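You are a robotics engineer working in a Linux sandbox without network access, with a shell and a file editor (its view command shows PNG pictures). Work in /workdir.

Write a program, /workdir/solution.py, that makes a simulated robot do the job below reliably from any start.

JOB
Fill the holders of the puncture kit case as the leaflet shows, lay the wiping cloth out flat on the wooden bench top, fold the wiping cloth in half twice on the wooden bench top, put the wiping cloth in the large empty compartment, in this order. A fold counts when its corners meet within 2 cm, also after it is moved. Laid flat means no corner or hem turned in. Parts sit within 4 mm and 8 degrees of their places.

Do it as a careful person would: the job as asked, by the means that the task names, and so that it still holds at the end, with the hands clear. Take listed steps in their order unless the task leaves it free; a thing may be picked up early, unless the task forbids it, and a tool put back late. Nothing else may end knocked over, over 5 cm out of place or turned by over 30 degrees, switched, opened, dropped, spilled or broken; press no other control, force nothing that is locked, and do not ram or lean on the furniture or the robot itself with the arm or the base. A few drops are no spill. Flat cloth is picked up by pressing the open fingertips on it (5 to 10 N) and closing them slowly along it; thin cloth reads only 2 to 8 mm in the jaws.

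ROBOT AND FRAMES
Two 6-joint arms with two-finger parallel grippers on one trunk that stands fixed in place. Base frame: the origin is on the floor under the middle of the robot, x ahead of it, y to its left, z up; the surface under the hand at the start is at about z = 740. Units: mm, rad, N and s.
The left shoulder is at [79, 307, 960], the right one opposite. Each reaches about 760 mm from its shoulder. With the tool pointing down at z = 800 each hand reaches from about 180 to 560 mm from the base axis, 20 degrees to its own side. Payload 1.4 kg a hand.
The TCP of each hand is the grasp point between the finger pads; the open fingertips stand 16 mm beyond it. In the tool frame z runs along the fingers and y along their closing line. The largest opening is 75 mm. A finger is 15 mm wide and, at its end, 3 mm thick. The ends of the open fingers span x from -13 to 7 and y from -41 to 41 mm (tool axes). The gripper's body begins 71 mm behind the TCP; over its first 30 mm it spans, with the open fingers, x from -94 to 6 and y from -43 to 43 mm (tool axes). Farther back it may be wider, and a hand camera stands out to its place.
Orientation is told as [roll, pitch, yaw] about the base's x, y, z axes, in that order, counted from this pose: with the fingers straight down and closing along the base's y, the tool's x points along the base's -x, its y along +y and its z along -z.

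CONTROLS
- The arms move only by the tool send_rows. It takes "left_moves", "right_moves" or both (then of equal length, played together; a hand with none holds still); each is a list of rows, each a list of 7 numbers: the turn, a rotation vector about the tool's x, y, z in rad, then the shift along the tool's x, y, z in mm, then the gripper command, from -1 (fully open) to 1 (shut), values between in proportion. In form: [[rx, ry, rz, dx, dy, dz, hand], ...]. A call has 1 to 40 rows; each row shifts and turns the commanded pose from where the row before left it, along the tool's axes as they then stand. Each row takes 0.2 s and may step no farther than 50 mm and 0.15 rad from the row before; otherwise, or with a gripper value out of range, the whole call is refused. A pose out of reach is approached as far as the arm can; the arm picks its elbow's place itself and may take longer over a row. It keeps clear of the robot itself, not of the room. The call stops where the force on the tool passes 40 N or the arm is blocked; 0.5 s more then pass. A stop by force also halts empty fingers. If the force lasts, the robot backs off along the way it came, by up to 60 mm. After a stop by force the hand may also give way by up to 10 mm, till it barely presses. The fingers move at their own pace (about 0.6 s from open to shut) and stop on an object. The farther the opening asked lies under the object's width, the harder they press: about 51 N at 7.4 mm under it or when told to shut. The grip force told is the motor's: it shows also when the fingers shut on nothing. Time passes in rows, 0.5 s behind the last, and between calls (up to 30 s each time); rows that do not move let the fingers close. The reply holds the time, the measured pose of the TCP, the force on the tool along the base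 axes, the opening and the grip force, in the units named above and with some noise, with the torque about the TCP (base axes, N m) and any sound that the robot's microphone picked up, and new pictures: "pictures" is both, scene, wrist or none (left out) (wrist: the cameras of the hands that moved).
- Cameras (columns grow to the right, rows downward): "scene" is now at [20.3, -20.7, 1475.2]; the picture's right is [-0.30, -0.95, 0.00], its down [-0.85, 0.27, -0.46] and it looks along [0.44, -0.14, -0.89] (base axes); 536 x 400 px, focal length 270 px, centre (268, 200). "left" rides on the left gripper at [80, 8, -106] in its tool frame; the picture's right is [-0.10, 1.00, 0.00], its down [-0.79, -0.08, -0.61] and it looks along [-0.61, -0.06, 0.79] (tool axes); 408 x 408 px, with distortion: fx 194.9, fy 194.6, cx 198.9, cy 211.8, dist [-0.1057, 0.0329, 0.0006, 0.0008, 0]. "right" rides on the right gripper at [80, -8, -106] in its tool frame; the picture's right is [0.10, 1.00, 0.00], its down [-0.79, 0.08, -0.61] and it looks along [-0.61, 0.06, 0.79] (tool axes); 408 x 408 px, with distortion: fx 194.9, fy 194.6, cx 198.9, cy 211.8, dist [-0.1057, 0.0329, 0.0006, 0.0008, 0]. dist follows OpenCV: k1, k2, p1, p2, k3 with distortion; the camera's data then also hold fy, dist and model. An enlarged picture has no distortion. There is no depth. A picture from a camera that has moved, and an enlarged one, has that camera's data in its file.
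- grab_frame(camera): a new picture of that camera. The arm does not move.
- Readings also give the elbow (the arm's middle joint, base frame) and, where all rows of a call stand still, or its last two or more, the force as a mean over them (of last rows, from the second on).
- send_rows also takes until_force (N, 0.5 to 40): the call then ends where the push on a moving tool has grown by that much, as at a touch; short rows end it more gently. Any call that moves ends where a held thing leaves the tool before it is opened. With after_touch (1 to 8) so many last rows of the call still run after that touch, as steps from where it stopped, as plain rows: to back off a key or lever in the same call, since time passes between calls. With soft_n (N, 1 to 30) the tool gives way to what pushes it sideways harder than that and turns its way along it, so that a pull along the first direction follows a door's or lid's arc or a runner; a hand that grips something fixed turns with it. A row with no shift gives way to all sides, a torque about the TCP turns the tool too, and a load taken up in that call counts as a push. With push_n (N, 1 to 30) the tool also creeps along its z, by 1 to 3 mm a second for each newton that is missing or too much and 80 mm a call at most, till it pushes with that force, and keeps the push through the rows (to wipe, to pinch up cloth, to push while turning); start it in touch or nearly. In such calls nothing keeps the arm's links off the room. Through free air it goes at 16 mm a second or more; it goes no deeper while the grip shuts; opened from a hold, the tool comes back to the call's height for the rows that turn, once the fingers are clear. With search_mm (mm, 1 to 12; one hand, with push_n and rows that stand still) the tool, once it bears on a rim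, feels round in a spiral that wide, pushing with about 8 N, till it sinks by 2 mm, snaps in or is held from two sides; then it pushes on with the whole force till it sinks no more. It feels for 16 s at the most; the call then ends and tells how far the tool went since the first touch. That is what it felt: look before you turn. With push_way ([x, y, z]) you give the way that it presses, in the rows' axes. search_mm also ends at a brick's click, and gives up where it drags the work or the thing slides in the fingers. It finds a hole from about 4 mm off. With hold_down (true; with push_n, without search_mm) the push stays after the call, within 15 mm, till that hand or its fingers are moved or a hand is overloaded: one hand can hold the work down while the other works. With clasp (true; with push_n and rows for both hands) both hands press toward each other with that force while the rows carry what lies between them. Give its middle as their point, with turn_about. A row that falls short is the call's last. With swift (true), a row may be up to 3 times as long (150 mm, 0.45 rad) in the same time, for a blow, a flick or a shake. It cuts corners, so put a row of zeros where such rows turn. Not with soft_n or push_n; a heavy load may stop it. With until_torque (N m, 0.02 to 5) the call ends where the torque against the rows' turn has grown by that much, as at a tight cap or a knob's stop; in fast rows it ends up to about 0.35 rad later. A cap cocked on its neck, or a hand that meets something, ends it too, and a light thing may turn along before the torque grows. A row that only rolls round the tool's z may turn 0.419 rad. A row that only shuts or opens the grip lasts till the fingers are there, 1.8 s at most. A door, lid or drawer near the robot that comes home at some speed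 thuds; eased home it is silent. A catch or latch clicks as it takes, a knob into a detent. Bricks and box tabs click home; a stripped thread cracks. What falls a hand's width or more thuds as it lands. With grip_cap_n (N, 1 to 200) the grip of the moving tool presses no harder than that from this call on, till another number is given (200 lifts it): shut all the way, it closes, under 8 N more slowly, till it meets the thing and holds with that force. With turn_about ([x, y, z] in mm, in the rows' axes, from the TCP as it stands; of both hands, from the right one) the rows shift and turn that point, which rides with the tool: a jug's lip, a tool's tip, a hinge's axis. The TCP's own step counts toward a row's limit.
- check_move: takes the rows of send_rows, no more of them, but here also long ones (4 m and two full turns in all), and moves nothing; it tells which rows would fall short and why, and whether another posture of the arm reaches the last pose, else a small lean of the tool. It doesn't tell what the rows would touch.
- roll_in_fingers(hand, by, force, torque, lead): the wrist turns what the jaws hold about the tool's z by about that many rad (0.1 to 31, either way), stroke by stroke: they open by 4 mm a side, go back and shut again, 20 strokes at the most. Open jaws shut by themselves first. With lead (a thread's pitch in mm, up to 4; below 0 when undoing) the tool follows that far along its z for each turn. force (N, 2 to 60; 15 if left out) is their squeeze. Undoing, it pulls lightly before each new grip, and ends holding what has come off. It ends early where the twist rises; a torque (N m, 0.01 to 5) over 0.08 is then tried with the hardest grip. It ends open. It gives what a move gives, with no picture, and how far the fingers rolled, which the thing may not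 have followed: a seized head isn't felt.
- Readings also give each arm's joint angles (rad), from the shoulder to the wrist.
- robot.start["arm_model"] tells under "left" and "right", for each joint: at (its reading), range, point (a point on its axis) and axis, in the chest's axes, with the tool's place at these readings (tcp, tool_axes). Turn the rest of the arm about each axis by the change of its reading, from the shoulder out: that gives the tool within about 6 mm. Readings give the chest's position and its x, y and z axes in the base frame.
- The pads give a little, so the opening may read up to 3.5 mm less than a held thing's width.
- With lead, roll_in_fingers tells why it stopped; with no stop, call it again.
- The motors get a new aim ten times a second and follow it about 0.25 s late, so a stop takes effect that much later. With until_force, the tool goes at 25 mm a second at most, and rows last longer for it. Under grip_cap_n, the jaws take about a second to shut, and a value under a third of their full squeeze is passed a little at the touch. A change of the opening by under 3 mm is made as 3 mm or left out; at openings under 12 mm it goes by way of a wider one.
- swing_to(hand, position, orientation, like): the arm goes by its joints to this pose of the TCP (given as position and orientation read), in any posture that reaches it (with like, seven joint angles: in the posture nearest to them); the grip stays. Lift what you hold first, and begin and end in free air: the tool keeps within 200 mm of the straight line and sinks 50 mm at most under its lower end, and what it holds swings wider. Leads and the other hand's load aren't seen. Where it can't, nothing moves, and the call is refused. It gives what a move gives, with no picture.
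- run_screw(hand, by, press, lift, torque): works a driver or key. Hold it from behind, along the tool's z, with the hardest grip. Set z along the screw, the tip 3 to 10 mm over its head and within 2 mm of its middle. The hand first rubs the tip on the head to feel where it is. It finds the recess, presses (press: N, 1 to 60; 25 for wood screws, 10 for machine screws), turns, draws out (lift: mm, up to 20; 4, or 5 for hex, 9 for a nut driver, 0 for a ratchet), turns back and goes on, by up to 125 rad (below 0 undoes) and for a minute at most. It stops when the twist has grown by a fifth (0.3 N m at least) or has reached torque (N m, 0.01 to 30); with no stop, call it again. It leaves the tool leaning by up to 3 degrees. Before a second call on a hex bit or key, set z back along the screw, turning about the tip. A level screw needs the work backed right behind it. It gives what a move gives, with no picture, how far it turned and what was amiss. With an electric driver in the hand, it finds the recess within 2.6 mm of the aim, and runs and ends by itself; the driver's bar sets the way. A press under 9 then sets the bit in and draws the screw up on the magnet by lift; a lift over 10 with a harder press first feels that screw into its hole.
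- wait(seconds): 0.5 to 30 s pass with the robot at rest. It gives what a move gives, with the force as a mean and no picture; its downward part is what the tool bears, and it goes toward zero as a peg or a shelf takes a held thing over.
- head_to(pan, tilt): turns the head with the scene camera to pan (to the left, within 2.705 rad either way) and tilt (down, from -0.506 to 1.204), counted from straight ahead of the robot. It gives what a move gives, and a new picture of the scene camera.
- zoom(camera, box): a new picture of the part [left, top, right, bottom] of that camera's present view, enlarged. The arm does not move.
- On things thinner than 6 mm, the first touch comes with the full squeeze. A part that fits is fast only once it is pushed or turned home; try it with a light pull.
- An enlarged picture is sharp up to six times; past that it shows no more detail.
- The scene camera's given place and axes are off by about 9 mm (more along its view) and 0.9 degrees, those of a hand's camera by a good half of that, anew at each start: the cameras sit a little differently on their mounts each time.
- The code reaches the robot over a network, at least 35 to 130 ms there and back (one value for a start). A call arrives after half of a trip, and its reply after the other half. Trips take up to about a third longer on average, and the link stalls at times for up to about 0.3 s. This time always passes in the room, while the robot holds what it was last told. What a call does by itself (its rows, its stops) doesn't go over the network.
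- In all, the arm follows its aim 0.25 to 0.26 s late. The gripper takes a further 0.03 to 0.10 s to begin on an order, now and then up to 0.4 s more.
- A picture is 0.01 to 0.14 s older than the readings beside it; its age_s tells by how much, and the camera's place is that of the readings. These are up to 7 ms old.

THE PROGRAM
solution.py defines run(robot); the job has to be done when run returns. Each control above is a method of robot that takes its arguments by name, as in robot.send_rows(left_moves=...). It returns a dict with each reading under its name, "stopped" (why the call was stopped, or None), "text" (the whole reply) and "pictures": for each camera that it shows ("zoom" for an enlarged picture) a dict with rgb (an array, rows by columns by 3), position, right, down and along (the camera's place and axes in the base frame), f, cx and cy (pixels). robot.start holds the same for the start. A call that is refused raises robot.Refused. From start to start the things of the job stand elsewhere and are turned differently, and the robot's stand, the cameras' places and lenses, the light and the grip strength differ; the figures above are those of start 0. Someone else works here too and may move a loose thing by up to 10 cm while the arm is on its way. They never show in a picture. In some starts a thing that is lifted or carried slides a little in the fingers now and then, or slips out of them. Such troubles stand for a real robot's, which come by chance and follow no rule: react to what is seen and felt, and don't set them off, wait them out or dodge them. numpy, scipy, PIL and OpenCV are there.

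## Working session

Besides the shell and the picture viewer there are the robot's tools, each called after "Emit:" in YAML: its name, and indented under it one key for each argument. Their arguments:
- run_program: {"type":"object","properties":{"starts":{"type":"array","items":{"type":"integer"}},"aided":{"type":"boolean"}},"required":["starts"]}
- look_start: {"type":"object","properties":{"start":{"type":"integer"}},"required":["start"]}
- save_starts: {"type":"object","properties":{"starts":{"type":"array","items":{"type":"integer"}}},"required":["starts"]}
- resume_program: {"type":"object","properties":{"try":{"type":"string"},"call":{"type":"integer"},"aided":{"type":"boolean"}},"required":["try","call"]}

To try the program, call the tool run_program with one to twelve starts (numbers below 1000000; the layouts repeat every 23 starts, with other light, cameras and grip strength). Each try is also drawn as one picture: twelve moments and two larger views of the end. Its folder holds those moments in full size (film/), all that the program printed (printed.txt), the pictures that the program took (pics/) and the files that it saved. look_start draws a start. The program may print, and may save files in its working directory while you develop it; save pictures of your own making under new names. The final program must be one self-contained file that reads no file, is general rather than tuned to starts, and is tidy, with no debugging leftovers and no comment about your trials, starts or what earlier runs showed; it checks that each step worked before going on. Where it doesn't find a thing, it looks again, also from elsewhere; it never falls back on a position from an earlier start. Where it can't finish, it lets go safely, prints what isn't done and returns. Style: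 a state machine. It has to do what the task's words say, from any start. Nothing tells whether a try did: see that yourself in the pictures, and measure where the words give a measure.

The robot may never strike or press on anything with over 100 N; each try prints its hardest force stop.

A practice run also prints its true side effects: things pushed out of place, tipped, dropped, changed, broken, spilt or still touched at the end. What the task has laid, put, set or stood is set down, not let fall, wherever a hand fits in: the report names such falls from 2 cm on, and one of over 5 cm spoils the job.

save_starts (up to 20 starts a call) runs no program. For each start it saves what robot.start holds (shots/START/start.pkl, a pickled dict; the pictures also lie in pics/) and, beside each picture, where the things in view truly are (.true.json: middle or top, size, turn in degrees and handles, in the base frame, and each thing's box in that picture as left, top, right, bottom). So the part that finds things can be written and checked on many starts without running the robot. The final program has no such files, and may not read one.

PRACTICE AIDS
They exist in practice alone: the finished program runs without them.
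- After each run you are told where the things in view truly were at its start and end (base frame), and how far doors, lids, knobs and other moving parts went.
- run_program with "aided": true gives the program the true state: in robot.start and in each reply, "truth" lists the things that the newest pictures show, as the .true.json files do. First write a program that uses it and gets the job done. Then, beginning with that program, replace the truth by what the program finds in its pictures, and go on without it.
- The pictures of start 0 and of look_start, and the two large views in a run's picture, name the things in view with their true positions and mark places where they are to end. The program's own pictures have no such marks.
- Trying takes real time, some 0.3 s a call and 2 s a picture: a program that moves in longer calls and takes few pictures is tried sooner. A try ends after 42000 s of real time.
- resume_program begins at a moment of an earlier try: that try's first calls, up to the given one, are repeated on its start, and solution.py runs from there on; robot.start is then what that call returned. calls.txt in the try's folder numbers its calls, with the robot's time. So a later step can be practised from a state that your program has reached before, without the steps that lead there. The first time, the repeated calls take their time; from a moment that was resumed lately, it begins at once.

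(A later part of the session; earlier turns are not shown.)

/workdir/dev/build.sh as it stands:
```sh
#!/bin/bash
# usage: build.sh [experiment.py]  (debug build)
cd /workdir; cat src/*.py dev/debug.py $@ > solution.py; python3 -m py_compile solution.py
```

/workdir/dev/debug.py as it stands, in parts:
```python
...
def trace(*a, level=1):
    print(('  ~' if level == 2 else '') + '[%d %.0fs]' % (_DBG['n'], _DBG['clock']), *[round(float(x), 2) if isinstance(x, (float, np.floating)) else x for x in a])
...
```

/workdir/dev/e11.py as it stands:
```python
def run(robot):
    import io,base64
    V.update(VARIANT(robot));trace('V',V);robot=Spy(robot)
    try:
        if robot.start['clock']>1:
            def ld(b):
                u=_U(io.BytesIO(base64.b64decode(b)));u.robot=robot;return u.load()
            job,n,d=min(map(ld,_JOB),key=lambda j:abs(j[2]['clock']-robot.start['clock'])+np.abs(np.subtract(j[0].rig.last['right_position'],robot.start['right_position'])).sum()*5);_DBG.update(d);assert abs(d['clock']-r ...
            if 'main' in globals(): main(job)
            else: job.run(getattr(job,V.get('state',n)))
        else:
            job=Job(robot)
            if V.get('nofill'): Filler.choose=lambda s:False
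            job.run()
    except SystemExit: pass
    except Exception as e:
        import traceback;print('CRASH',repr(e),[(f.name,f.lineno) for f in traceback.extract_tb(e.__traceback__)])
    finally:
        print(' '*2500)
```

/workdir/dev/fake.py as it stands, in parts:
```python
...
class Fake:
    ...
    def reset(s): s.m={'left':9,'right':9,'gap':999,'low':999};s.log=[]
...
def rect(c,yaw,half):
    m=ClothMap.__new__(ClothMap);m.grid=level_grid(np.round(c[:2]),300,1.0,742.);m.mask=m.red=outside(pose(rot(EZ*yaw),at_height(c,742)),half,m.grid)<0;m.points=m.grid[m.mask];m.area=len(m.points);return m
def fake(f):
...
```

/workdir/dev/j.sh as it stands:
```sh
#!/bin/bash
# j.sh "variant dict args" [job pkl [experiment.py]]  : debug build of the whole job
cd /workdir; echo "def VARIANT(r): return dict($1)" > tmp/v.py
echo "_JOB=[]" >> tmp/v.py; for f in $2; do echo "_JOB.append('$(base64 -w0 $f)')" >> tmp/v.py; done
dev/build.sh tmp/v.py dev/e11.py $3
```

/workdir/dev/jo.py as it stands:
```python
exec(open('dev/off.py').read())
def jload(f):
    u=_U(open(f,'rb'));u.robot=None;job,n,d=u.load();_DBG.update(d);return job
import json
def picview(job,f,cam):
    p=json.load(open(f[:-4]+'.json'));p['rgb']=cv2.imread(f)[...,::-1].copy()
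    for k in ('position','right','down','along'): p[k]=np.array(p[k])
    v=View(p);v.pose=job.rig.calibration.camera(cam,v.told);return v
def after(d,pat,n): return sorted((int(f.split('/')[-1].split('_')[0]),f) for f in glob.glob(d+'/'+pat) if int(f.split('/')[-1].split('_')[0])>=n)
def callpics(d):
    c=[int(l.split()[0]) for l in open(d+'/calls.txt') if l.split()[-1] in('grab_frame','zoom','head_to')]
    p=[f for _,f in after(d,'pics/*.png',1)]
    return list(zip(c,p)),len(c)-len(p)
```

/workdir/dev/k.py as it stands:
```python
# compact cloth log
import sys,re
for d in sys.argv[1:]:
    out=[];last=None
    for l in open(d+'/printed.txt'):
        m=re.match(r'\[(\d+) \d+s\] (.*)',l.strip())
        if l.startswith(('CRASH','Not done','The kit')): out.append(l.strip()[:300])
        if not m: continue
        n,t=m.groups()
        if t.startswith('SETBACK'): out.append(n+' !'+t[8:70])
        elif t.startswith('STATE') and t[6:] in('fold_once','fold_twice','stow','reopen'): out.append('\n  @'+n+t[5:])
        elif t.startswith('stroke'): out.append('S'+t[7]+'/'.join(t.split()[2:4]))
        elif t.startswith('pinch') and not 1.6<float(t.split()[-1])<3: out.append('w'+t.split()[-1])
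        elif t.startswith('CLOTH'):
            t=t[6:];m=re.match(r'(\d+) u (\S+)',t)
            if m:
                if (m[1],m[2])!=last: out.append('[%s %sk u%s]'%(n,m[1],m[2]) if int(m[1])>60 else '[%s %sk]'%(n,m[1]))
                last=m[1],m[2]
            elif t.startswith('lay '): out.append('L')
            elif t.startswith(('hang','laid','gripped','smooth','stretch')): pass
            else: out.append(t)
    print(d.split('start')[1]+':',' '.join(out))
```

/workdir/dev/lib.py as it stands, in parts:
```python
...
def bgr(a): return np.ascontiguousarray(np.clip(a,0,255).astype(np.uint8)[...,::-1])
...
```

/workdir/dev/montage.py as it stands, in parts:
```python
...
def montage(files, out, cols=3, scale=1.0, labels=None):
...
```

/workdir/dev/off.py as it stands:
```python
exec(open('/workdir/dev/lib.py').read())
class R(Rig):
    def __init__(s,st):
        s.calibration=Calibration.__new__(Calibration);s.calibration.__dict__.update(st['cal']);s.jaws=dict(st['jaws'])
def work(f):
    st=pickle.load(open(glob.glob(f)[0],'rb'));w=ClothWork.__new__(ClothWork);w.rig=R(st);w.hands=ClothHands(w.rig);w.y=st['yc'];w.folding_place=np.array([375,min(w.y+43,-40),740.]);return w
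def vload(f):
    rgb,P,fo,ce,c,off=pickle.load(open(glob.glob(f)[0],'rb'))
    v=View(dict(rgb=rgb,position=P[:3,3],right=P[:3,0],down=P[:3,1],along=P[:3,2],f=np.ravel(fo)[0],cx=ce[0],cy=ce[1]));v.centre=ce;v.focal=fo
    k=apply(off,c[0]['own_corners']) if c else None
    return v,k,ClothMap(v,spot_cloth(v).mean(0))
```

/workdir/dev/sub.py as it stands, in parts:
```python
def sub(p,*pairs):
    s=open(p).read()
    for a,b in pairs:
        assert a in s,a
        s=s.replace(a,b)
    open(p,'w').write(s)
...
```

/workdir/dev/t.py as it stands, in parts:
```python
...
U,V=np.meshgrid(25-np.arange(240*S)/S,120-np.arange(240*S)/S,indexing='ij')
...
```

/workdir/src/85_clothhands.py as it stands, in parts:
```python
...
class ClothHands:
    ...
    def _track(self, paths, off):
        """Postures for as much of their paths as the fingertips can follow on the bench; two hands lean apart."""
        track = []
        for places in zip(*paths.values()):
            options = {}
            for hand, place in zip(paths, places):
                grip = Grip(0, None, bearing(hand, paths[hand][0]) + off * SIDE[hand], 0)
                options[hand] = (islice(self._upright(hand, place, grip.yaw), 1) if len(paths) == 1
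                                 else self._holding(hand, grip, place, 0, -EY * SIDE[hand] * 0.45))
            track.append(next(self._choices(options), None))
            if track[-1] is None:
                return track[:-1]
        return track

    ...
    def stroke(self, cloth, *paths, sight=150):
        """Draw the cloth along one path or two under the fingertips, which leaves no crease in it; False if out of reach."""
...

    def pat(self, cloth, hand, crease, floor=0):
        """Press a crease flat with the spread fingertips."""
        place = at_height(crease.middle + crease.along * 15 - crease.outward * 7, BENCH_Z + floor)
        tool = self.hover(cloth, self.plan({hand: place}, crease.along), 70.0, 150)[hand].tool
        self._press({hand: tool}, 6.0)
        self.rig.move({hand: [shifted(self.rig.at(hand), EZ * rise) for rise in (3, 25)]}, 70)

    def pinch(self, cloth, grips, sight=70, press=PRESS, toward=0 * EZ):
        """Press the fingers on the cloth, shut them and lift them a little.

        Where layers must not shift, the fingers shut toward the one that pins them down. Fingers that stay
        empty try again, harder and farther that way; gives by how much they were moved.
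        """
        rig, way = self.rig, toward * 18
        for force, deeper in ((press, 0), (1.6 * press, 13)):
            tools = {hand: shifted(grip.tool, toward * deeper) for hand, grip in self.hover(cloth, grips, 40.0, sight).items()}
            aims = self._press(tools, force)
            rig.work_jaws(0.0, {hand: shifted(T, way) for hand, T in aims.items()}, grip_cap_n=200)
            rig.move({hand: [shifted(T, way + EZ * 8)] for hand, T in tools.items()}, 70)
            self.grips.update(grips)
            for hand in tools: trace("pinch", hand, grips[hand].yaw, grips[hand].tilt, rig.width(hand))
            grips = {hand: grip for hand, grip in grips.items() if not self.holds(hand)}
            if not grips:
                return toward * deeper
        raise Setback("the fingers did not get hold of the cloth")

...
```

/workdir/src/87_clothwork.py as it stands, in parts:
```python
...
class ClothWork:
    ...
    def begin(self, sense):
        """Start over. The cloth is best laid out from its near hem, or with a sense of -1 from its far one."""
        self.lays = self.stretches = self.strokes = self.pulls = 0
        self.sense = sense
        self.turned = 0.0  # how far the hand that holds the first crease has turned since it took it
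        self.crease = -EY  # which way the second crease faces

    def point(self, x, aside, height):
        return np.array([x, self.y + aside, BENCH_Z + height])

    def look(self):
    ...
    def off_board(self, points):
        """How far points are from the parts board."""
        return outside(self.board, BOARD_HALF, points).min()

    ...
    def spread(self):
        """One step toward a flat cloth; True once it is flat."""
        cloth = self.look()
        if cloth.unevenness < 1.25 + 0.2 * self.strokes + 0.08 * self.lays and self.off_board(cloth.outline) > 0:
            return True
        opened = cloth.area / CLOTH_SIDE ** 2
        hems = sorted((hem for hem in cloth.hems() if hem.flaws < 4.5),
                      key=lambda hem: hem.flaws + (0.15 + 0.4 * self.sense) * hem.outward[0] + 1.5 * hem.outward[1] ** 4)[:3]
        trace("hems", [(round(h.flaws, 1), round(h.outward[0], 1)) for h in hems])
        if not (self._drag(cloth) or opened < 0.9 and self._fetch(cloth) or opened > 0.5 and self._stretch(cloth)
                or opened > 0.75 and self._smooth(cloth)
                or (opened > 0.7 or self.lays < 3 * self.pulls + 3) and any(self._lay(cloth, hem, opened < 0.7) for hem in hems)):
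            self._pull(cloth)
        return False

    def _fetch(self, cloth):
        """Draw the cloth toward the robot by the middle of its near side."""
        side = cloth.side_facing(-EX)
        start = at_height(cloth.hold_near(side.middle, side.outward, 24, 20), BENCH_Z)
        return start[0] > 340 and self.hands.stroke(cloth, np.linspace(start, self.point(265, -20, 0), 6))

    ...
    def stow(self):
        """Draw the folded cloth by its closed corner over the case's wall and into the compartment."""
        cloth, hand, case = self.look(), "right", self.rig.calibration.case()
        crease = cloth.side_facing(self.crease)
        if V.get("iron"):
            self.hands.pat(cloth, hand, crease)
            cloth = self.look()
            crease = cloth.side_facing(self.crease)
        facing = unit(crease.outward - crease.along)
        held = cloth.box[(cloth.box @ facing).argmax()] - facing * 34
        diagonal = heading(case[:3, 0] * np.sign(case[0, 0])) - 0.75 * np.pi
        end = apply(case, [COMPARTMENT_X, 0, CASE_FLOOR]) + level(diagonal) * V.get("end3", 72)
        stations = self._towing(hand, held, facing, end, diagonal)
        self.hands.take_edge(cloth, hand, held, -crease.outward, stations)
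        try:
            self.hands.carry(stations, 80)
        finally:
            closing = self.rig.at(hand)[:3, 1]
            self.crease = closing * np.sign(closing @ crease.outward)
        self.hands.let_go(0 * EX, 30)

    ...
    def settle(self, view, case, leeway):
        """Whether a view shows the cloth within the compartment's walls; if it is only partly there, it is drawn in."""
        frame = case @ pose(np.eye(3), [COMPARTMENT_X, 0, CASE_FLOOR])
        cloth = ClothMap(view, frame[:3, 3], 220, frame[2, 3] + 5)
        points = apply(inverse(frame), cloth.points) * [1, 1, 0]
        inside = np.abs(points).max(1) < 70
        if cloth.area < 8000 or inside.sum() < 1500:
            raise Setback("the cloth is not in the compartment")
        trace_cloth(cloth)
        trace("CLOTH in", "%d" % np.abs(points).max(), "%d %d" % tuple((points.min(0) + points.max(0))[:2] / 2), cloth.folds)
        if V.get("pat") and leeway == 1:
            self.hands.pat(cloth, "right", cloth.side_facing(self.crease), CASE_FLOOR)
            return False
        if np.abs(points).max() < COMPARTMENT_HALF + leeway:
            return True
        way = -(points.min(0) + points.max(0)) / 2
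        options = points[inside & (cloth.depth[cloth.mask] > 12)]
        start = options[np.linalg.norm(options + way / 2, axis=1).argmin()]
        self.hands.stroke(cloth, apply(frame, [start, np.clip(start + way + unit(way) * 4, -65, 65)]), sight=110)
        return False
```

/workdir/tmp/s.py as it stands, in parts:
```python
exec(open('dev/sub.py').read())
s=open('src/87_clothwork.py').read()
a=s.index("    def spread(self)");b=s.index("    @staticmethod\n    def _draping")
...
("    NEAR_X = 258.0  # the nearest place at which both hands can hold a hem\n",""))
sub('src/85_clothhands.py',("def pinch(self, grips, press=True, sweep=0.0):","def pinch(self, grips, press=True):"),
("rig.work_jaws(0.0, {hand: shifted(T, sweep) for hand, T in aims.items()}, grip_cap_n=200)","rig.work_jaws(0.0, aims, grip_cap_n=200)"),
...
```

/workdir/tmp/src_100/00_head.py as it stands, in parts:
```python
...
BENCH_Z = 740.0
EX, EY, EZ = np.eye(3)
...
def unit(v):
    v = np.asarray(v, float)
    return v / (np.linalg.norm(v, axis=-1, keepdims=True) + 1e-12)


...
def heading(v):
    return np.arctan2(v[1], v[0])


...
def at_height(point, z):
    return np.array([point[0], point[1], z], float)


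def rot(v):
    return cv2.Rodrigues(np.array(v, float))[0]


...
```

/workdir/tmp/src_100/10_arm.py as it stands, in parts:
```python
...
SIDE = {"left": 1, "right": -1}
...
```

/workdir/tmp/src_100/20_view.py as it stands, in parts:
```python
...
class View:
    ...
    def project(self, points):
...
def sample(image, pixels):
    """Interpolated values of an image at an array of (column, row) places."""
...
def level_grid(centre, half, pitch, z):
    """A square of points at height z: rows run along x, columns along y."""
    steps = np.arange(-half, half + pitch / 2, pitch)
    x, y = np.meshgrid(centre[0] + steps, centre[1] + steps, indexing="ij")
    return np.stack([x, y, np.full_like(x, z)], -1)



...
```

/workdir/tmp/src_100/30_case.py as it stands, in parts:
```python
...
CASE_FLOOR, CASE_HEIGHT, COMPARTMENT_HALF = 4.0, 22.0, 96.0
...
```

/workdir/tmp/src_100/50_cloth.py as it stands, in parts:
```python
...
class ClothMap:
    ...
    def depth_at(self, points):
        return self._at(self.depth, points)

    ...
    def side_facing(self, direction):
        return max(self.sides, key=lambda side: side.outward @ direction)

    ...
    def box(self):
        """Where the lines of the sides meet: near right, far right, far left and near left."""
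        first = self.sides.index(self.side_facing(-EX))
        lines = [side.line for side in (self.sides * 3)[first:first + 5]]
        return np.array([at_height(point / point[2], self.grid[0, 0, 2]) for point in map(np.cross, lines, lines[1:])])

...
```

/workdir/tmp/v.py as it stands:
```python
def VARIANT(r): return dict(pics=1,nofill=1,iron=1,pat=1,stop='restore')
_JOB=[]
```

```bash
cd /workdir && cat > tmp/ed.py <<'E'
exec(open('/workdir/dev/sub.py').read())
import re
s=open('src/85_clothhands.py').read();a=s.index('    def pat(');b=s.index('    def pinch(');open('src/85_clothhands.py','w').write(s[:a]+s[b:])
sub('src/87_clothwork.py',("""        if V.get("iron"):
            self.hands.pat(cloth, hand, crease)
            cloth = self.look()
            crease = cloth.side_facing(self.crease)
""",""),("""        if V.get("pat") and leeway == 1:
            self.hands.pat(cloth, "right", cloth.side_facing(self.crease), CASE_FLOOR)
            return False
""",""),
("""self.off_board(cloth.outline) > 0:
            return True
""","""self.off_board(cloth.outline) > 0:
            return not self._turn(cloth)
"""),
("self.lays = self.stretches = self.strokes = self.pulls = 0","self.lays = self.stretches = self.strokes = self.pulls = self.quarters = 0"),
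("""    def _fetch(self""",'''    def _turn(self, cloth):
        """Turn the flat cloth on by a quarter, taut between two corners; False if it lies the right way round.

        The near right corner ends up on top, where a curl in it would stand off; half a turn takes it inside.
        """
        trace("CLOTH blunt", np.round(-cloth.depth_at(cloth.box)))
        if self.quarters == 2 or self.quarters == 0 and cloth.depth_at(cloth.box)[0] > V.get("curl", -4):
            return False
        self.quarters += 1
        middle, arm = at_height(cloth.box.mean(0), BENCH_Z), (cloth.box[2] - cloth.box[0]) * 0.39
        middles = np.array([middle] + 6 * [self.point(390, -40, 0)])
        arms = np.array([rot(EZ * turn) @ arm * (1.03 if turn else 1) for turn in np.linspace(0, 2.45 - heading(arm), 7)])
        return self.hands.stroke(cloth, middles + arms, middles - arms)

    def _fetch(self'''))
sub('src/85_clothhands.py',("""        track = []
        for places in zip(*paths.values()):
""","""        track, steps = [], list(zip(*paths.values()))
        turns = np.unwrap([heading(places[0] - places[-1]) for places in steps])
        for places, turn in zip(steps, turns - turns.mean()):
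"""),("grip, place, 0, -EY * SIDE[hand] * 0.45))","grip, place, turn, -EY * SIDE[hand] * 0.45))"),
("on the bench; two hands lean apart.","on the bench.\n\n        Two hands lean apart, and turn with the line between them.\n        "))
E
python3 tmp/ed.py; cat dev/fake.py | head -30; cat tmp/t.py | head
```

```text
exec(open('dev/jo.py').read())
class Fake:
    class Refused(Exception): pass
    def __init__(s,rig): s.rig=rig;s.T={h:rig.reading(h) for h in HANDS};s.w={h:rig.width(h) for h in HANDS};s.reset();rig.aim=dict(s.T)
    def reset(s): s.m={'left':9,'right':9,'gap':999,'low':999};s.log=[]
    def wait(s,**k): return s.rep()
    def rep(s):
        r=dict(stopped=None,clock=0)
        for h in HANDS:
            r.update({h+'_position':s.T[h][:3,3],h+'_orientation':Rotation.from_matrix(s.T[h][:3,:3]@DOWN).as_euler('xyz'),h+'_grip_width':max(s.w[h],3.8),h+'_wrist_force':[0,0,0]})
        return r
    def send_rows(s,**k):
        n=max(len(k.get(h+'_moves',[])) for h in HANDS);m=9
        for i in range(n):
            for h in HANDS:
                if h+'_moves' in k:
                    r=np.array(k[h+'_moves'][i]);assert np.linalg.norm(r[:3])<0.15 and np.linalg.norm(r[3:6])<50
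                    s.T[h]=stepped(s.T[h],r[:6]);s.w[h]=(1-r[6])*37.5;m=min(m,reach_margin(h,s.T[h]));s.m[h]=min(s.m[h],round(reach_margin(h,s.T[h]),2))
                    s.m['low']=min(s.m['low'],int((hand_balls(s.rig.calibration.tool(h,s.T[h]),s.w[h])[...,2]-HAND_BALLS[:,3])[:,np.r_[0:21,28:35]].min()-740))
            if i%3==0: s.m['gap']=min(s.m['gap'],int(arms_gap(s.T['left'],s.T['right'])))
        s.log.append(round(m,2))
        return s.rep()
def rect(c,yaw,half):
    m=ClothMap.__new__(ClothMap);m.grid=level_grid(np.round(c[:2]),300,1.0,742.);m.mask=m.red=outside(pose(rot(EZ*yaw),at_height(c,742)),half,m.grid)<0;m.points=m.grid[m.mask];m.area=len(m.points);return m
def fake(f):
    job=jload(glob.glob(f)[0]);r=job.rig;r.robot=Fake(r);r.look=lambda *a:None
    ClothMap.shift_in=lambda *a:np.zeros(3)
    for n in ('trace_hang','trace_hand','trace_state','sn','tc'): globals()[n]=lambda *a:None
    globals()['trace']=lambda *a,level=1:level==1 and V.get('loud') and print(*a)
    def look(): r.park(*HANDS);return job.seen.pop(0) if len(job.seen)>1 else job.seen[0]
exec(open('dev/fake.py').read())
for y in (0,-100,-200,-275):
  for rev in (0,np.pi):
    job=fake('runs/067_start5/0463_jfold_once.pkl');w=job.cloth;w.y=y;f=job.rig.robot
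    job.rig.calibration.case=lambda:pose(rot(EZ*rev),[400,y-380,740])
    for n,c in (('fold_once',rect(np.array([420,y]),0.05,(137,137))),('fold_twice',rect(np.array([440,y-20]),0.02,(68,138))),('stow',rect(np.array([440,y+49]),0.02,(68,68))))[2*(rev>0):]:
        job.seen=[c];w.look();f.reset()
        try: getattr(w,n)()
        except Setback as e: print(e)
        print(y,n,f.m,np.round([f.T[h][:3,2] for h in HANDS],1).tolist())
```

```bash
cd /workdir && cat > tmp/t2.py <<'E'
exec(open('dev/fake.py').read())
import time
V['loud']=1;V['curl']=99
for y in (0,-100,-200,-275):
  for a in (0.3,0):
    job=fake('runs/101_start116/*_jfold_once.pkl');w=job.cloth;w.y=y;f=job.rig.robot;w.quarters=0
    c=rect(np.array([410,y-20]),a,(137,137));job.seen=[c];w.look();f.reset();t=time.time()
    print(y,w._turn(c),f.m,round(time.time()-t,1))
E
python3 tmp/t2.py | grep -v blunt | paste - -
```

```text
stroke both 7 7	0 True {'left': 0.06, 'right': 0.19, 'gap': 163, 'low': 7} 1.5
stroke both 7 7	0 True {'left': 0.03, 'right': 0.19, 'gap': 150, 'low': 6} 1.6
stroke both 7 7	-100 True {'left': 0.12, 'right': 0.19, 'gap': 172, 'low': 4} 1.6
stroke both 7 7	-100 True {'left': 0.05, 'right': 0.14, 'gap': 156, 'low': 0} 1.8
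stroke both 7 7	-200 True {'left': 0.13, 'right': 0.17, 'gap': 139, 'low': -1} 1.8
stroke both 7 7	-200 True {'left': 0.1, 'right': 0.18, 'gap': 155, 'low': -8} 2.0
stroke both 7 7	-275 True {'left': 0.19, 'right': 0.14, 'gap': 99, 'low': -9} 2.2
stroke both 7 7	-275 True {'left': 0.08, 'right': 0.16, 'gap': 100, 'low': -20} 2.0
```

```bash
cd /workdir && dev/j.sh "pics=1,nofill=1,curl=99,stop='restore'" && grep -c _turn solution.py
```

```text
2
```

Emit:
run_program:
  starts: [115,116,117,126,127,129,134,137]
  aided: true

```text
start 115: the program ran to its end; ended at 343 s after 245 calls; force stops 0; side effects: none; picture: runs/102_start115/film.png
truly, at the start (base frame, mm): puncture kit case middle [422.0, -237.0, 751.0], turned -80.0 degrees; tyre lever middle [430.0, 115.0, 754.0], turned -154.0 degrees; tyre lever middle [375.0, 1.0, 755.0], turned -99.0 degrees; gas cartridge middle [381.0, 44.0, 760.0], turned -99.0 degrees; gas cartridge middle [368.0, -45.0, 760.0], turned -99.0 degrees; patch tin middle [240.0, -18.0, 760.0], turned -99.0 degrees; spoke key middle [251.0, 51.0, 757.0], turned -99.0 degrees; glue bottle middle [305.0, 110.0, 775.0], turned -87.0 degrees; wiping cloth middle [620.0, 58.0, 755.0], its own corners [[685.0, 81.0, 741.0], [686.0, 8.0, 741.0], [523.0, 1.0, 743.0], [595.0, 186.0, 741.0]], 31% lying open; large empty compartment top [516.0, -221.0, 744.0], turned -80.0 degrees; torch middle [439.0, 594.0, 970.0], turned 1.0 degrees; puncture parts board middle [319.0, 31.0, 746.0], turned -99.0 degrees
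truly, at the end (base frame, mm): puncture kit case middle [408.0, -658.0, 751.0], turned -79.0 degrees; tyre lever middle [430.0, 115.0, 754.0], turned -154.0 degrees; tyre lever middle [375.0, 1.0, 755.0], turned -99.0 degrees; gas cartridge middle [381.0, 44.0, 760.0], turned -99.0 degrees; gas cartridge middle [368.0, -45.0, 760.0], turned -99.0 degrees; patch tin middle [240.0, -18.0, 760.0], turned -99.0 degrees; spoke key middle [251.0, 51.0, 757.0], turned -99.0 degrees; glue bottle middle [305.0, 110.0, 775.0], turned -87.0 degrees; wiping cloth middle [498.0, -630.0, 748.0], its own corners [[543.0, -547.0, 752.0], [544.0, -555.0, 746.0], [544.0, -552.0, 749.0], [541.0, -547.0, 749.0]], 26% lying open; wooden bench top top [590.0, -400.0, 740.0], turned -90.0 degrees; large empty compartment top [502.0, -639.0, 744.0], turned -79.0 degrees

start 116: the program ran to its end; ended at 347 s after 248 calls; force stops 0; side effects: none; picture: runs/102_start116/film.png
truly, at the start (base frame, mm): puncture kit case middle [389.0, -122.0, 751.0], turned 118.0 degrees; tyre lever middle [337.0, 268.0, 755.0], turned -74.0 degrees; tyre lever middle [330.0, 153.0, 755.0], turned -90.0 degrees; gas cartridge middle [330.0, 197.0, 760.0], turned -90.0 degrees; gas cartridge middle [330.0, 107.0, 760.0], turned -90.0 degrees; patch tin middle [200.0, 114.0, 760.0], turned -90.0 degrees; spoke key middle [200.0, 184.0, 757.0], turned -90.0 degrees; glue bottle middle [225.0, 242.0, 775.0], turned -52.0 degrees; wiping cloth middle [610.0, 237.0, 761.0], its own corners [[646.0, 266.0, 741.0], [678.0, 196.0, 741.0], [530.0, 184.0, 741.0], [574.0, 355.0, 741.0]], 32% lying open; wooden bench top top [540.0, -250.0, 740.0], turned -90.0 degrees; large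 empty compartment top [304.0, -167.0, 744.0], turned 118.0 degrees; puncture parts board middle [270.0, 175.0, 746.0], turned -90.0 degrees
truly, at the end (base frame, mm): puncture kit case middle [408.0, -542.0, 751.0], turned 120.0 degrees; tyre lever middle [330.0, 153.0, 755.0], turned -90.0 degrees; gas cartridge middle [330.0, 197.0, 760.0], turned -90.0 degrees; gas cartridge middle [330.0, 107.0, 760.0], turned -90.0 degrees; patch tin middle [200.0, 114.0, 760.0], turned -90.0 degrees; wiping cloth middle [317.0, -579.0, 748.0], its own corners [[338.0, -487.0, 758.0], [333.0, -509.0, 746.0], [335.0, -491.0, 753.0], [335.0, -488.0, 756.0]], 26% lying open; wooden bench top top [540.0, -250.0, 740.0], turned -90.0 degrees; large empty compartment top [325.0, -590.0, 744.0], turned 120.0 degrees; puncture parts board middle [270.0, 175.0, 746.0], turned -90.0 degrees

start 117: the program ran to its end; ended at 347 s after 265 calls; force stops 0; side effects: none; picture: runs/102_start117/film.png
truly, at the start (base frame, mm): puncture kit case middle [339.0, -52.0, 751.0], turned -91.0 degrees; tyre lever middle [395.0, 105.0, 755.0], turned -90.0 degrees; tyre lever middle [330.0, 153.0, 755.0], turned -90.0 degrees; gas cartridge middle [330.0, 197.0, 760.0], turned -90.0 degrees; gas cartridge middle [284.0, 100.0, 760.0], turned -61.0 degrees; patch tin middle [349.0, 258.0, 760.0], turned -45.0 degrees; spoke key middle [248.0, 238.0, 757.0], turned 10.0 degrees; glue bottle middle [182.0, 129.0, 775.0], turned -170.0 degrees; wiping cloth middle [555.0, 296.0, 757.0], its own corners [[578.0, 324.0, 744.0], [626.0, 273.0, 741.0], [494.0, 244.0, 741.0], [462.0, 387.0, 739.0]], 27% lying open; wooden bench top top [540.0, -250.0, 740.0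], turned -90.0 degrees; large empty compartment top [435.0, -54.0, 744.0], turned -91.0 degrees; puncture parts board middle [270.0, 175.0, 746.0], turned -90.0 degrees
truly, at the end (base frame, mm): puncture kit case middle [402.0, -470.0, 751.0], turned -91.0 degrees; tyre lever middle [395.0, 105.0, 755.0], turned -90.0 degrees; tyre lever middle [330.0, 153.0, 755.0], turned -90.0 degrees; gas cartridge middle [330.0, 197.0, 760.0], turned -90.0 degrees; gas cartridge middle [284.0, 100.0, 760.0], turned -60.0 degrees; patch tin middle [349.0, 258.0, 760.0], turned -45.0 degrees; spoke key middle [248.0, 238.0, 757.0], turned 10.0 degrees; glue bottle middle [182.0, 129.0, 775.0], turned -170.0 degrees; wiping cloth middle [484.0, -469.0, 749.0], its own corners [[536.0, -396.0, 759.0], [531.0, -397.0, 752.0], [534.0, -396.0, 756.0], [531.0, -392.0, 758.0]], 25% lying open; wooden bench top top [540.0, -250.0, 740.0], turned -90.0 degrees; large empty compartment top [498.0, -472.0, 744.0], turned -91.0 degrees; puncture parts board middle [270.0, 175.0, 746.0], turned -90.0 degrees

start 126: the program ran to its end; ended at 401 s after 318 calls; force stops 0; side effects: none; picture: runs/102_start126/film.png
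truly, at the start (base frame, mm): puncture kit case middle [453.0, -28.0, 751.0], turned -99.0 degrees; tyre lever middle [367.0, 325.0, 754.0], turned -34.0 degrees; tyre lever middle [385.0, 202.0, 755.0], turned -93.0 degrees; gas cartridge middle [387.0, 245.0, 760.0], turned -93.0 degrees; gas cartridge middle [383.0, 155.0, 760.0], turned -93.0 degrees; patch tin middle [268.0, 177.0, 760.0], turned 42.0 degrees; spoke key middle [289.0, 240.0, 757.0], turned 93.0 degrees; glue bottle middle [291.0, 293.0, 775.0], turned -9.0 degrees; wiping cloth middle [601.0, 311.0, 757.0], its own corners [[632.0, 347.0, 745.0], [666.0, 295.0, 741.0], [518.0, 282.0, 741.0], [532.0, 416.0, 741.0]], 28% lying open; wooden bench top top [590.0, -200.0, 740.0], turned -90.0 degrees; large empty compartment top [547.0, -44.0, 744.0], turned -99.0 degrees; puncture parts board middle [326.0, 226.0, 746.0], turned -93.0 degrees
truly, at the end (base frame, mm): puncture kit case middle [410.0, -433.0, 751.0], turned -99.0 degrees; tyre lever middle [367.0, 325.0, 754.0], turned -34.0 degrees; tyre lever middle [385.0, 202.0, 755.0], turned -93.0 degrees; gas cartridge middle [387.0, 245.0, 760.0], turned -93.0 degrees; gas cartridge middle [383.0, 155.0, 760.0], turned -93.0 degrees; patch tin middle [268.0, 177.0, 760.0], turned 42.0 degrees; spoke key middle [289.0, 240.0, 757.0], turned 93.0 degrees; glue bottle middle [291.0, 293.0, 775.0], turned -9.0 degrees; wiping cloth middle [492.0, -438.0, 748.0], its own corners [[567.0, -380.0, 757.0], [545.0, -395.0, 746.0], [558.0, -382.0, 751.0], [565.0, -381.0, 753.0]], 26% lying open; wooden bench top top [590.0, -200.0, 740.0], turned -90.0 degrees; large empty compartment top [505.0, -448.0, 744.0], turned -99.0 degrees; puncture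 parts board middle [326.0, 226.0, 746.0], turned -93.0 degrees

start 127: the program ran to its end; ended at 353 s after 268 calls; force stops 0; side effects: none; picture: runs/102_start127/film.png
truly, at the start (base frame, mm): puncture kit case middle [449.0, -153.0, 751.0], turned -73.0 degrees; tyre lever middle [380.0, 193.0, 755.0], turned -90.0 degrees; tyre lever middle [380.0, 103.0, 755.0], turned -90.0 degrees; gas cartridge middle [380.0, 147.0, 760.0], turned -90.0 degrees; gas cartridge middle [380.0, 57.0, 760.0], turned -90.0 degrees; patch tin middle [250.0, 64.0, 760.0], turned -90.0 degrees; spoke key middle [250.0, 134.0, 757.0], turned -90.0 degrees; glue bottle middle [257.0, 246.0, 753.0], turned 180.0 degrees; wiping cloth middle [610.0, 206.0, 755.0], its own corners [[632.0, 230.0, 741.0], [674.0, 159.0, 741.0], [527.0, 148.0, 743.0], [554.0, 328.0, 741.0]], 30% lying open; wooden bench top top [590.0, -300.0, 740.0], turned -90.0 degrees; large empty compartment top [541.0, -125.0, 744.0], turned -73.0 degrees; puncture parts board middle [320.0, 125.0, 746.0], turned -90.0 degrees
truly, at the end (base frame, mm): puncture kit case middle [410.0, -562.0, 751.0], turned -72.0 degrees; tyre lever middle [380.0, 193.0, 755.0], turned -90.0 degrees; tyre lever middle [380.0, 103.0, 755.0], turned -90.0 degrees; gas cartridge middle [380.0, 147.0, 760.0], turned -90.0 degrees; gas cartridge middle [380.0, 57.0, 760.0], turned -90.0 degrees; patch tin middle [250.0, 64.0, 760.0], turned -90.0 degrees; spoke key middle [250.0, 134.0, 757.0], turned -90.0 degrees; glue bottle middle [257.0, 246.0, 753.0], turned 180.0 degrees; wiping cloth middle [491.0, -532.0, 748.0], its own corners [[529.0, -455.0, 755.0], [523.0, -448.0, 750.0],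 [516.0, -443.0, 752.0], [528.0, -448.0, 750.0]], 26% lying open; wooden bench top top [590.0, -300.0, 740.0], turned -90.0 degrees; large empty compartment top [501.0, -533.0, 744.0], turned -72.0 degrees; puncture parts board middle [320.0, 125.0, 746.0], turned -90.0 degrees

start 129: the program ran to its end; ended at 373 s after 276 calls; force stops 0; side effects: none; picture: runs/102_start129/film.png
truly, at the start (base frame, mm): puncture kit case middle [474.0, -106.0, 751.0], turned -79.0 degrees; tyre lever middle [464.0, 243.0, 755.0], turned -94.0 degrees; tyre lever middle [458.0, 154.0, 755.0], turned -94.0 degrees; gas cartridge middle [427.0, 200.0, 760.0], turned 79.0 degrees; gas cartridge middle [455.0, 108.0, 760.0], turned -94.0 degrees; patch tin middle [362.0, 126.0, 760.0], turned 83.0 degrees; spoke key middle [330.0, 193.0, 757.0], turned -94.0 degrees; glue bottle middle [318.0, 270.0, 775.0], turned 12.0 degrees; wiping cloth middle [653.0, 198.0, 759.0], its own corners [[687.0, 237.0, 744.0], [715.0, 177.0, 741.0], [569.0, 144.0, 741.0], [565.0, 292.0, 741.0]], 27% lying open; large empty compartment top [568.0, -87.0, 744.0], turned -79.0 degrees; torch middle [489.0, 744.0, 970.0], turned 1.0 degrees; puncture parts board middle [399.0, 179.0, 746.0], turned -94.0 degrees
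truly, at the end (base frame, mm): puncture kit case middle [403.0, -498.0, 751.0], turned -78.0 degrees; tyre lever middle [464.0, 243.0, 755.0], turned -94.0 degrees; tyre lever middle [458.0, 154.0, 755.0], turned -94.0 degrees; gas cartridge middle [427.0, 200.0, 760.0], turned 79.0 degrees; gas cartridge middle [455.0, 108.0, 760.0], turned -94.0 degrees; patch tin middle [362.0, 126.0, 760.0], turned 83.0 degrees; spoke key middle [330.0, 193.0, 757.0], turned -94.0 degrees; glue bottle middle [318.0, 270.0, 775.0], turned 12.0 degrees; wiping cloth middle [488.0, -471.0, 748.0], its own corners [[540.0, -399.0, 756.0], [530.0, -393.0, 751.0], [530.0, -392.0, 753.0], [533.0, -390.0, 756.0]], 27% lying open; wooden bench top top [640.0, -250.0, 740.0], turned -90.0 degrees; large empty compartment top [496.0, -478.0, 744.0], turned -78.0 degrees; puncture parts board middle [399.0, 179.0, 746.0], turned -94.0 degrees

start 134: the program ran to its end; ended at 357 s after 251 calls; force stops 0; side effects: none; picture: runs/102_start134/film.png
truly, at the start (base frame, mm): puncture kit case middle [405.0, -140.0, 751.0], turned -102.0 degrees; tyre lever middle [398.0, 186.0, 755.0], turned -89.0 degrees; tyre lever middle [399.0, 96.0, 755.0], turned -89.0 degrees; gas cartridge middle [398.0, 139.0, 760.0], turned -89.0 degrees; gas cartridge middle [399.0, 49.0, 760.0], turned -89.0 degrees; patch tin middle [279.0, 52.0, 760.0], turned 15.0 degrees; spoke key middle [268.0, 125.0, 757.0], turned -89.0 degrees; glue bottle middle [298.0, 195.0, 775.0], turned -83.0 degrees; wiping cloth middle [598.0, 155.0, 759.0], its own corners [[633.0, 175.0, 741.0], [656.0, 104.0, 741.0], [521.0, 88.0, 744.0], [564.0, 282.0, 741.0]], 30% lying open; wooden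 bench top top [590.0, -300.0, 740.0], turned -90.0 degrees; large empty compartment top [499.0, -160.0, 744.0], turned -102.0 degrees; puncture parts board middle [339.0, 117.0, 746.0], turned -89.0 degrees
truly, at the end (base frame, mm): puncture kit case middle [405.0, -558.0, 751.0], turned -102.0 degrees; tyre lever middle [398.0, 186.0, 755.0], turned -89.0 degrees; tyre lever middle [399.0, 96.0, 755.0], turned -89.0 degrees; gas cartridge middle [398.0, 139.0, 760.0], turned -89.0 degrees; gas cartridge middle [399.0, 49.0, 760.0], turned -89.0 degrees; patch tin middle [279.0, 52.0, 760.0], turned 15.0 degrees; spoke key middle [268.0, 125.0, 757.0], turned -89.0 degrees; glue bottle middle [298.0, 195.0, 775.0], turned -83.0 degrees; wiping cloth middle [492.0, -570.0, 749.0], its own corners [[566.0, -510.0, 752.0], [561.0, -517.0, 746.0], [561.0, -511.0, 748.0], [563.0, -510.0, 749.0]], 25% lying open; wooden bench top top [590.0, -300.0, 740.0], turned -90.0 degrees; large empty compartment top [499.0, -577.0, 744.0], turned -102.0 degrees; puncture parts board middle [339.0, 117.0, 746.0], turned -89.0 degrees

start 137: the program ran to its end; ended at 326 s after 244 calls; force stops 0; side effects: none; picture: runs/102_start137/film.png
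truly, at the start (base frame, mm): puncture kit case middle [432.0, 53.0, 751.0], turned -95.0 degrees; tyre lever middle [376.0, 385.0, 755.0], turned -91.0 degrees; tyre lever middle [374.0, 295.0, 755.0], turned -91.0 degrees; gas cartridge middle [375.0, 338.0, 760.0], turned -91.0 degrees; gas cartridge middle [373.0, 248.0, 760.0], turned -91.0 degrees; patch tin middle [268.0, 251.0, 760.0], turned -46.0 degrees; spoke key middle [236.0, 325.0, 757.0], turned -61.0 degrees; glue bottle middle [286.0, 395.0, 775.0], turned -111.0 degrees; wiping cloth middle [595.0, 408.0, 756.0], its own corners [[633.0, 449.0, 741.0], [672.0, 394.0, 741.0], [527.0, 317.0, 741.0], [534.0, 515.0, 741.0]], 30% lying open; wooden bench top top [590.0, -100.0, 740.0], turned -90.0 degrees; large empty compartment top [528.0, 44.0, 744.0], turned -95.0 degrees; puncture parts board middle [314.0, 318.0, 746.0], turned -91.0 degrees
truly, at the end (base frame, mm): puncture kit case middle [401.0, -393.0, 751.0], turned -95.0 degrees; tyre lever middle [376.0, 385.0, 755.0], turned -91.0 degrees; tyre lever middle [374.0, 295.0, 755.0], turned -91.0 degrees; gas cartridge middle [375.0, 338.0, 760.0], turned -91.0 degrees; gas cartridge middle [373.0, 248.0, 760.0], turned -91.0 degrees; patch tin middle [268.0, 251.0, 760.0], turned -46.0 degrees; spoke key middle [236.0, 325.0, 757.0], turned -61.0 degrees; glue bottle middle [286.0, 395.0, 775.0], turned -111.0 degrees; wiping cloth middle [491.0, -395.0, 748.0], its own corners [[560.0, -330.0, 753.0], [558.0, -338.0, 747.0], [559.0, -335.0, 749.0], [556.0, -330.0, 750.0]], 26% lying open; wooden bench top top [590.0, -100.0, 740.0], turned -90.0 degrees; large empty compartment top [497.0, -402.0, 744.0], turned -95.0 degrees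; puncture parts board middle [314.0, 318.0, 746.0], turned -91.0 degrees
```

```bash
cd /workdir; cat > tmp/c2.py <<'E'
exec(open('/workdir/dev/off.py').read())
ims=[];L=[];c=int(sys.argv[1])
for d in sys.argv[3:]:
    s=int(d.split('start')[1]);last=None;row=0
    for f in sorted(glob.glob(d+'/*_v.pkl'))[int(sys.argv[2]):]:
        try: v,k,m=vload(f)
        except Exception: continue
        if last is not None and np.abs(k-last).max()<2: continue
        last=k;row+=1
        g=level_grid(k[c]+unit(k.mean(0)-k[c]+.01)*10,48,0.6,744);ims.append(bgr(sample(v.rgb,v.project(g)))[::-1,::-1].copy());L.append('%d %s z%d'%(s,f[-9:-6],k[c,2]-740))
montage(ims,'/workdir/tmp/m.png',9,1,L)
E
python3 tmp/c2.py 1 3 runs/102_start{116,126,117}; python3 dev/k.py runs/102_start{116,126,127} | cut -c1-300; grep -h blunt runs/102*/printed.txt | cut -d' ' -f5- | paste - - - 
```

```text
116: [58 26k] Sl7/9 [71 56k] Sr9/9 [85 59k] Sr6/6 [99 60k] Sb2/2 [120 75k u1.3] Sl2/2 [134 75k u1.2] blunt [5. 8. 1. 5.] Sb7/7 [153 74k u1.2] blunt [ 3. -2.  7.  1.] Sb7/7 [173 74k u1.3] blunt [1. 3. 2. 7.] 
  @173 fold_once [176 74k u1.1] [205 38k] pairs 0 5 2|13 11 6 sides 134 280 143 272 
  @205 fold_twice pairs 0 5 2|13 11 6 held 7 17 down gap 29 8 6 13|-12 -13 2|0 1 7|4 5 10 [223 20k] gap 30 8 7 13|-12 -14 2|0 2 7|3 6 10 sides 145 136 147 140 
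  @223 stow gap 30 8 7 13|-12 -14 2|0 2 7|3 6 10 w3.2 [243 19k] gap 25 3 7 18|-2 -15 6|0 3 13|0 6 16 sides 135 139 143 137 in 84 2 -11 2 [247 14k] gap 25 3 7 18|-2 -15 6|0 3 13|0 6 16
126: [58 23k] Sl8/9 [72 47k] Sr9/9 [87 49k] Sr6/6 [101 57k] Sb2/2 [122 73k u1.4] Sb2/2 [146 73k u1.3] Sr2/2 [160 74k u1.2] blunt [13.  7. -1.  4.] Sb7/7 [181 72k u1.8] Sb2/2 [201 74k u1.0] blunt [3. 3. 8. 1.] Sb7/7 [221 72k u1.7] Sb2/2 [242 74k u1.3] blunt [ 1.  3.  6. 10.] 
  @242 fold_once [275 36k] pairs -1 3 2|13 9 8 sides 130 275 143 268 
  @275 fold_twice pairs -1 3 2|13 9 8 held 11 14 down gap 34 10 8 9|-15 -14 2|-3 1 4|7 4 4 [293 20k] gap 33 10 8 9|-15 -13 2|-3 1 4|7 4 5 sides 145 135 149 139 
  @293 stow gap 33 10 8 9|-15 -13 2|-3 1 4|7 4 5 w3.2 [313 19k] gap 28 8 4 17|-14 -10 6|-1 3 11|6 3 13 sides 138 130 148 143 in 87 1 14 2 [317 19k] gap 28 8 4 17|-14 -10 6|-1 3 11|6 3 13
127: [58 23k] Sl6/9 [72 45k] Sr9/9 [86 51k] Sr6/6 [100 59k] Sb2/2 [123 75k u1.5] Sr2/2 [137 75k u1.4] blunt [3. 7. 1. 5.] Sb7/7 [159 74k u1.5] Sr2/2 [173 75k u1.2] blunt [ 5. -0.  8. -1.] Sb7/7 [195 75k u1.3] blunt [ 1.  5. -0. 10.] 
  @195 fold_once [226 38k] pairs 2 7 2|3 12 8 sides 137 283 139 271 
  @226 fold_twice pairs 2 7 2|3 12 8 held 9 16 down gap 25 11 -1 23|-10 -4 9|-9 8 16|9 -2 14 [244 21k] gap 25 11 -1 22|-10 -5 8|-9 7 16|9 -2 13 sides 144 141 156 139 
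  @244 stow gap 25 11 -1 22|-10 -5 8|-9 7 16|9 -2 13 w4.2 [263 18k] gap 17 5 -7 15|-1 1 10|-8 6 12|4 0 10 sides 134 117 140 146 in 89 -11 6 0 [267 19k] gap 17 5 -7 15|-1 1 10|-8 6 12|4 0 10
[2. 3. 2. 3.]	[2. 2. 4. 2.]	[-1.  3.  1.  3.]
[5. 8. 1. 5.]	[ 3. -2.  7.  1.]	[1. 3. 2. 7.]
[6. 7. 6. 8.]	[ 6. -0.  8.  2.]	[3. 7. 3. 9.]
[13.  7. -1.  4.]	[3. 3. 8. 1.]	[ 1.  3.  6. 10.]
[3. 7. 1. 5.]	[ 5. -0.  8. -1.]	[ 1.  5. -0. 10.]
[ 6.  8. -2.  3.]	[ 2. -2.  7.  1.]	[ 0.  3.  5. 11.]
[1. 6. 1. 6.]	[ 2. -1.  6.  2.]	[ 1.  3. -1.  5.]
[ 1.  6. -1.  5.]	[ 5. -0.  5.  3.]	[-0.  4. -1.  3.]
```

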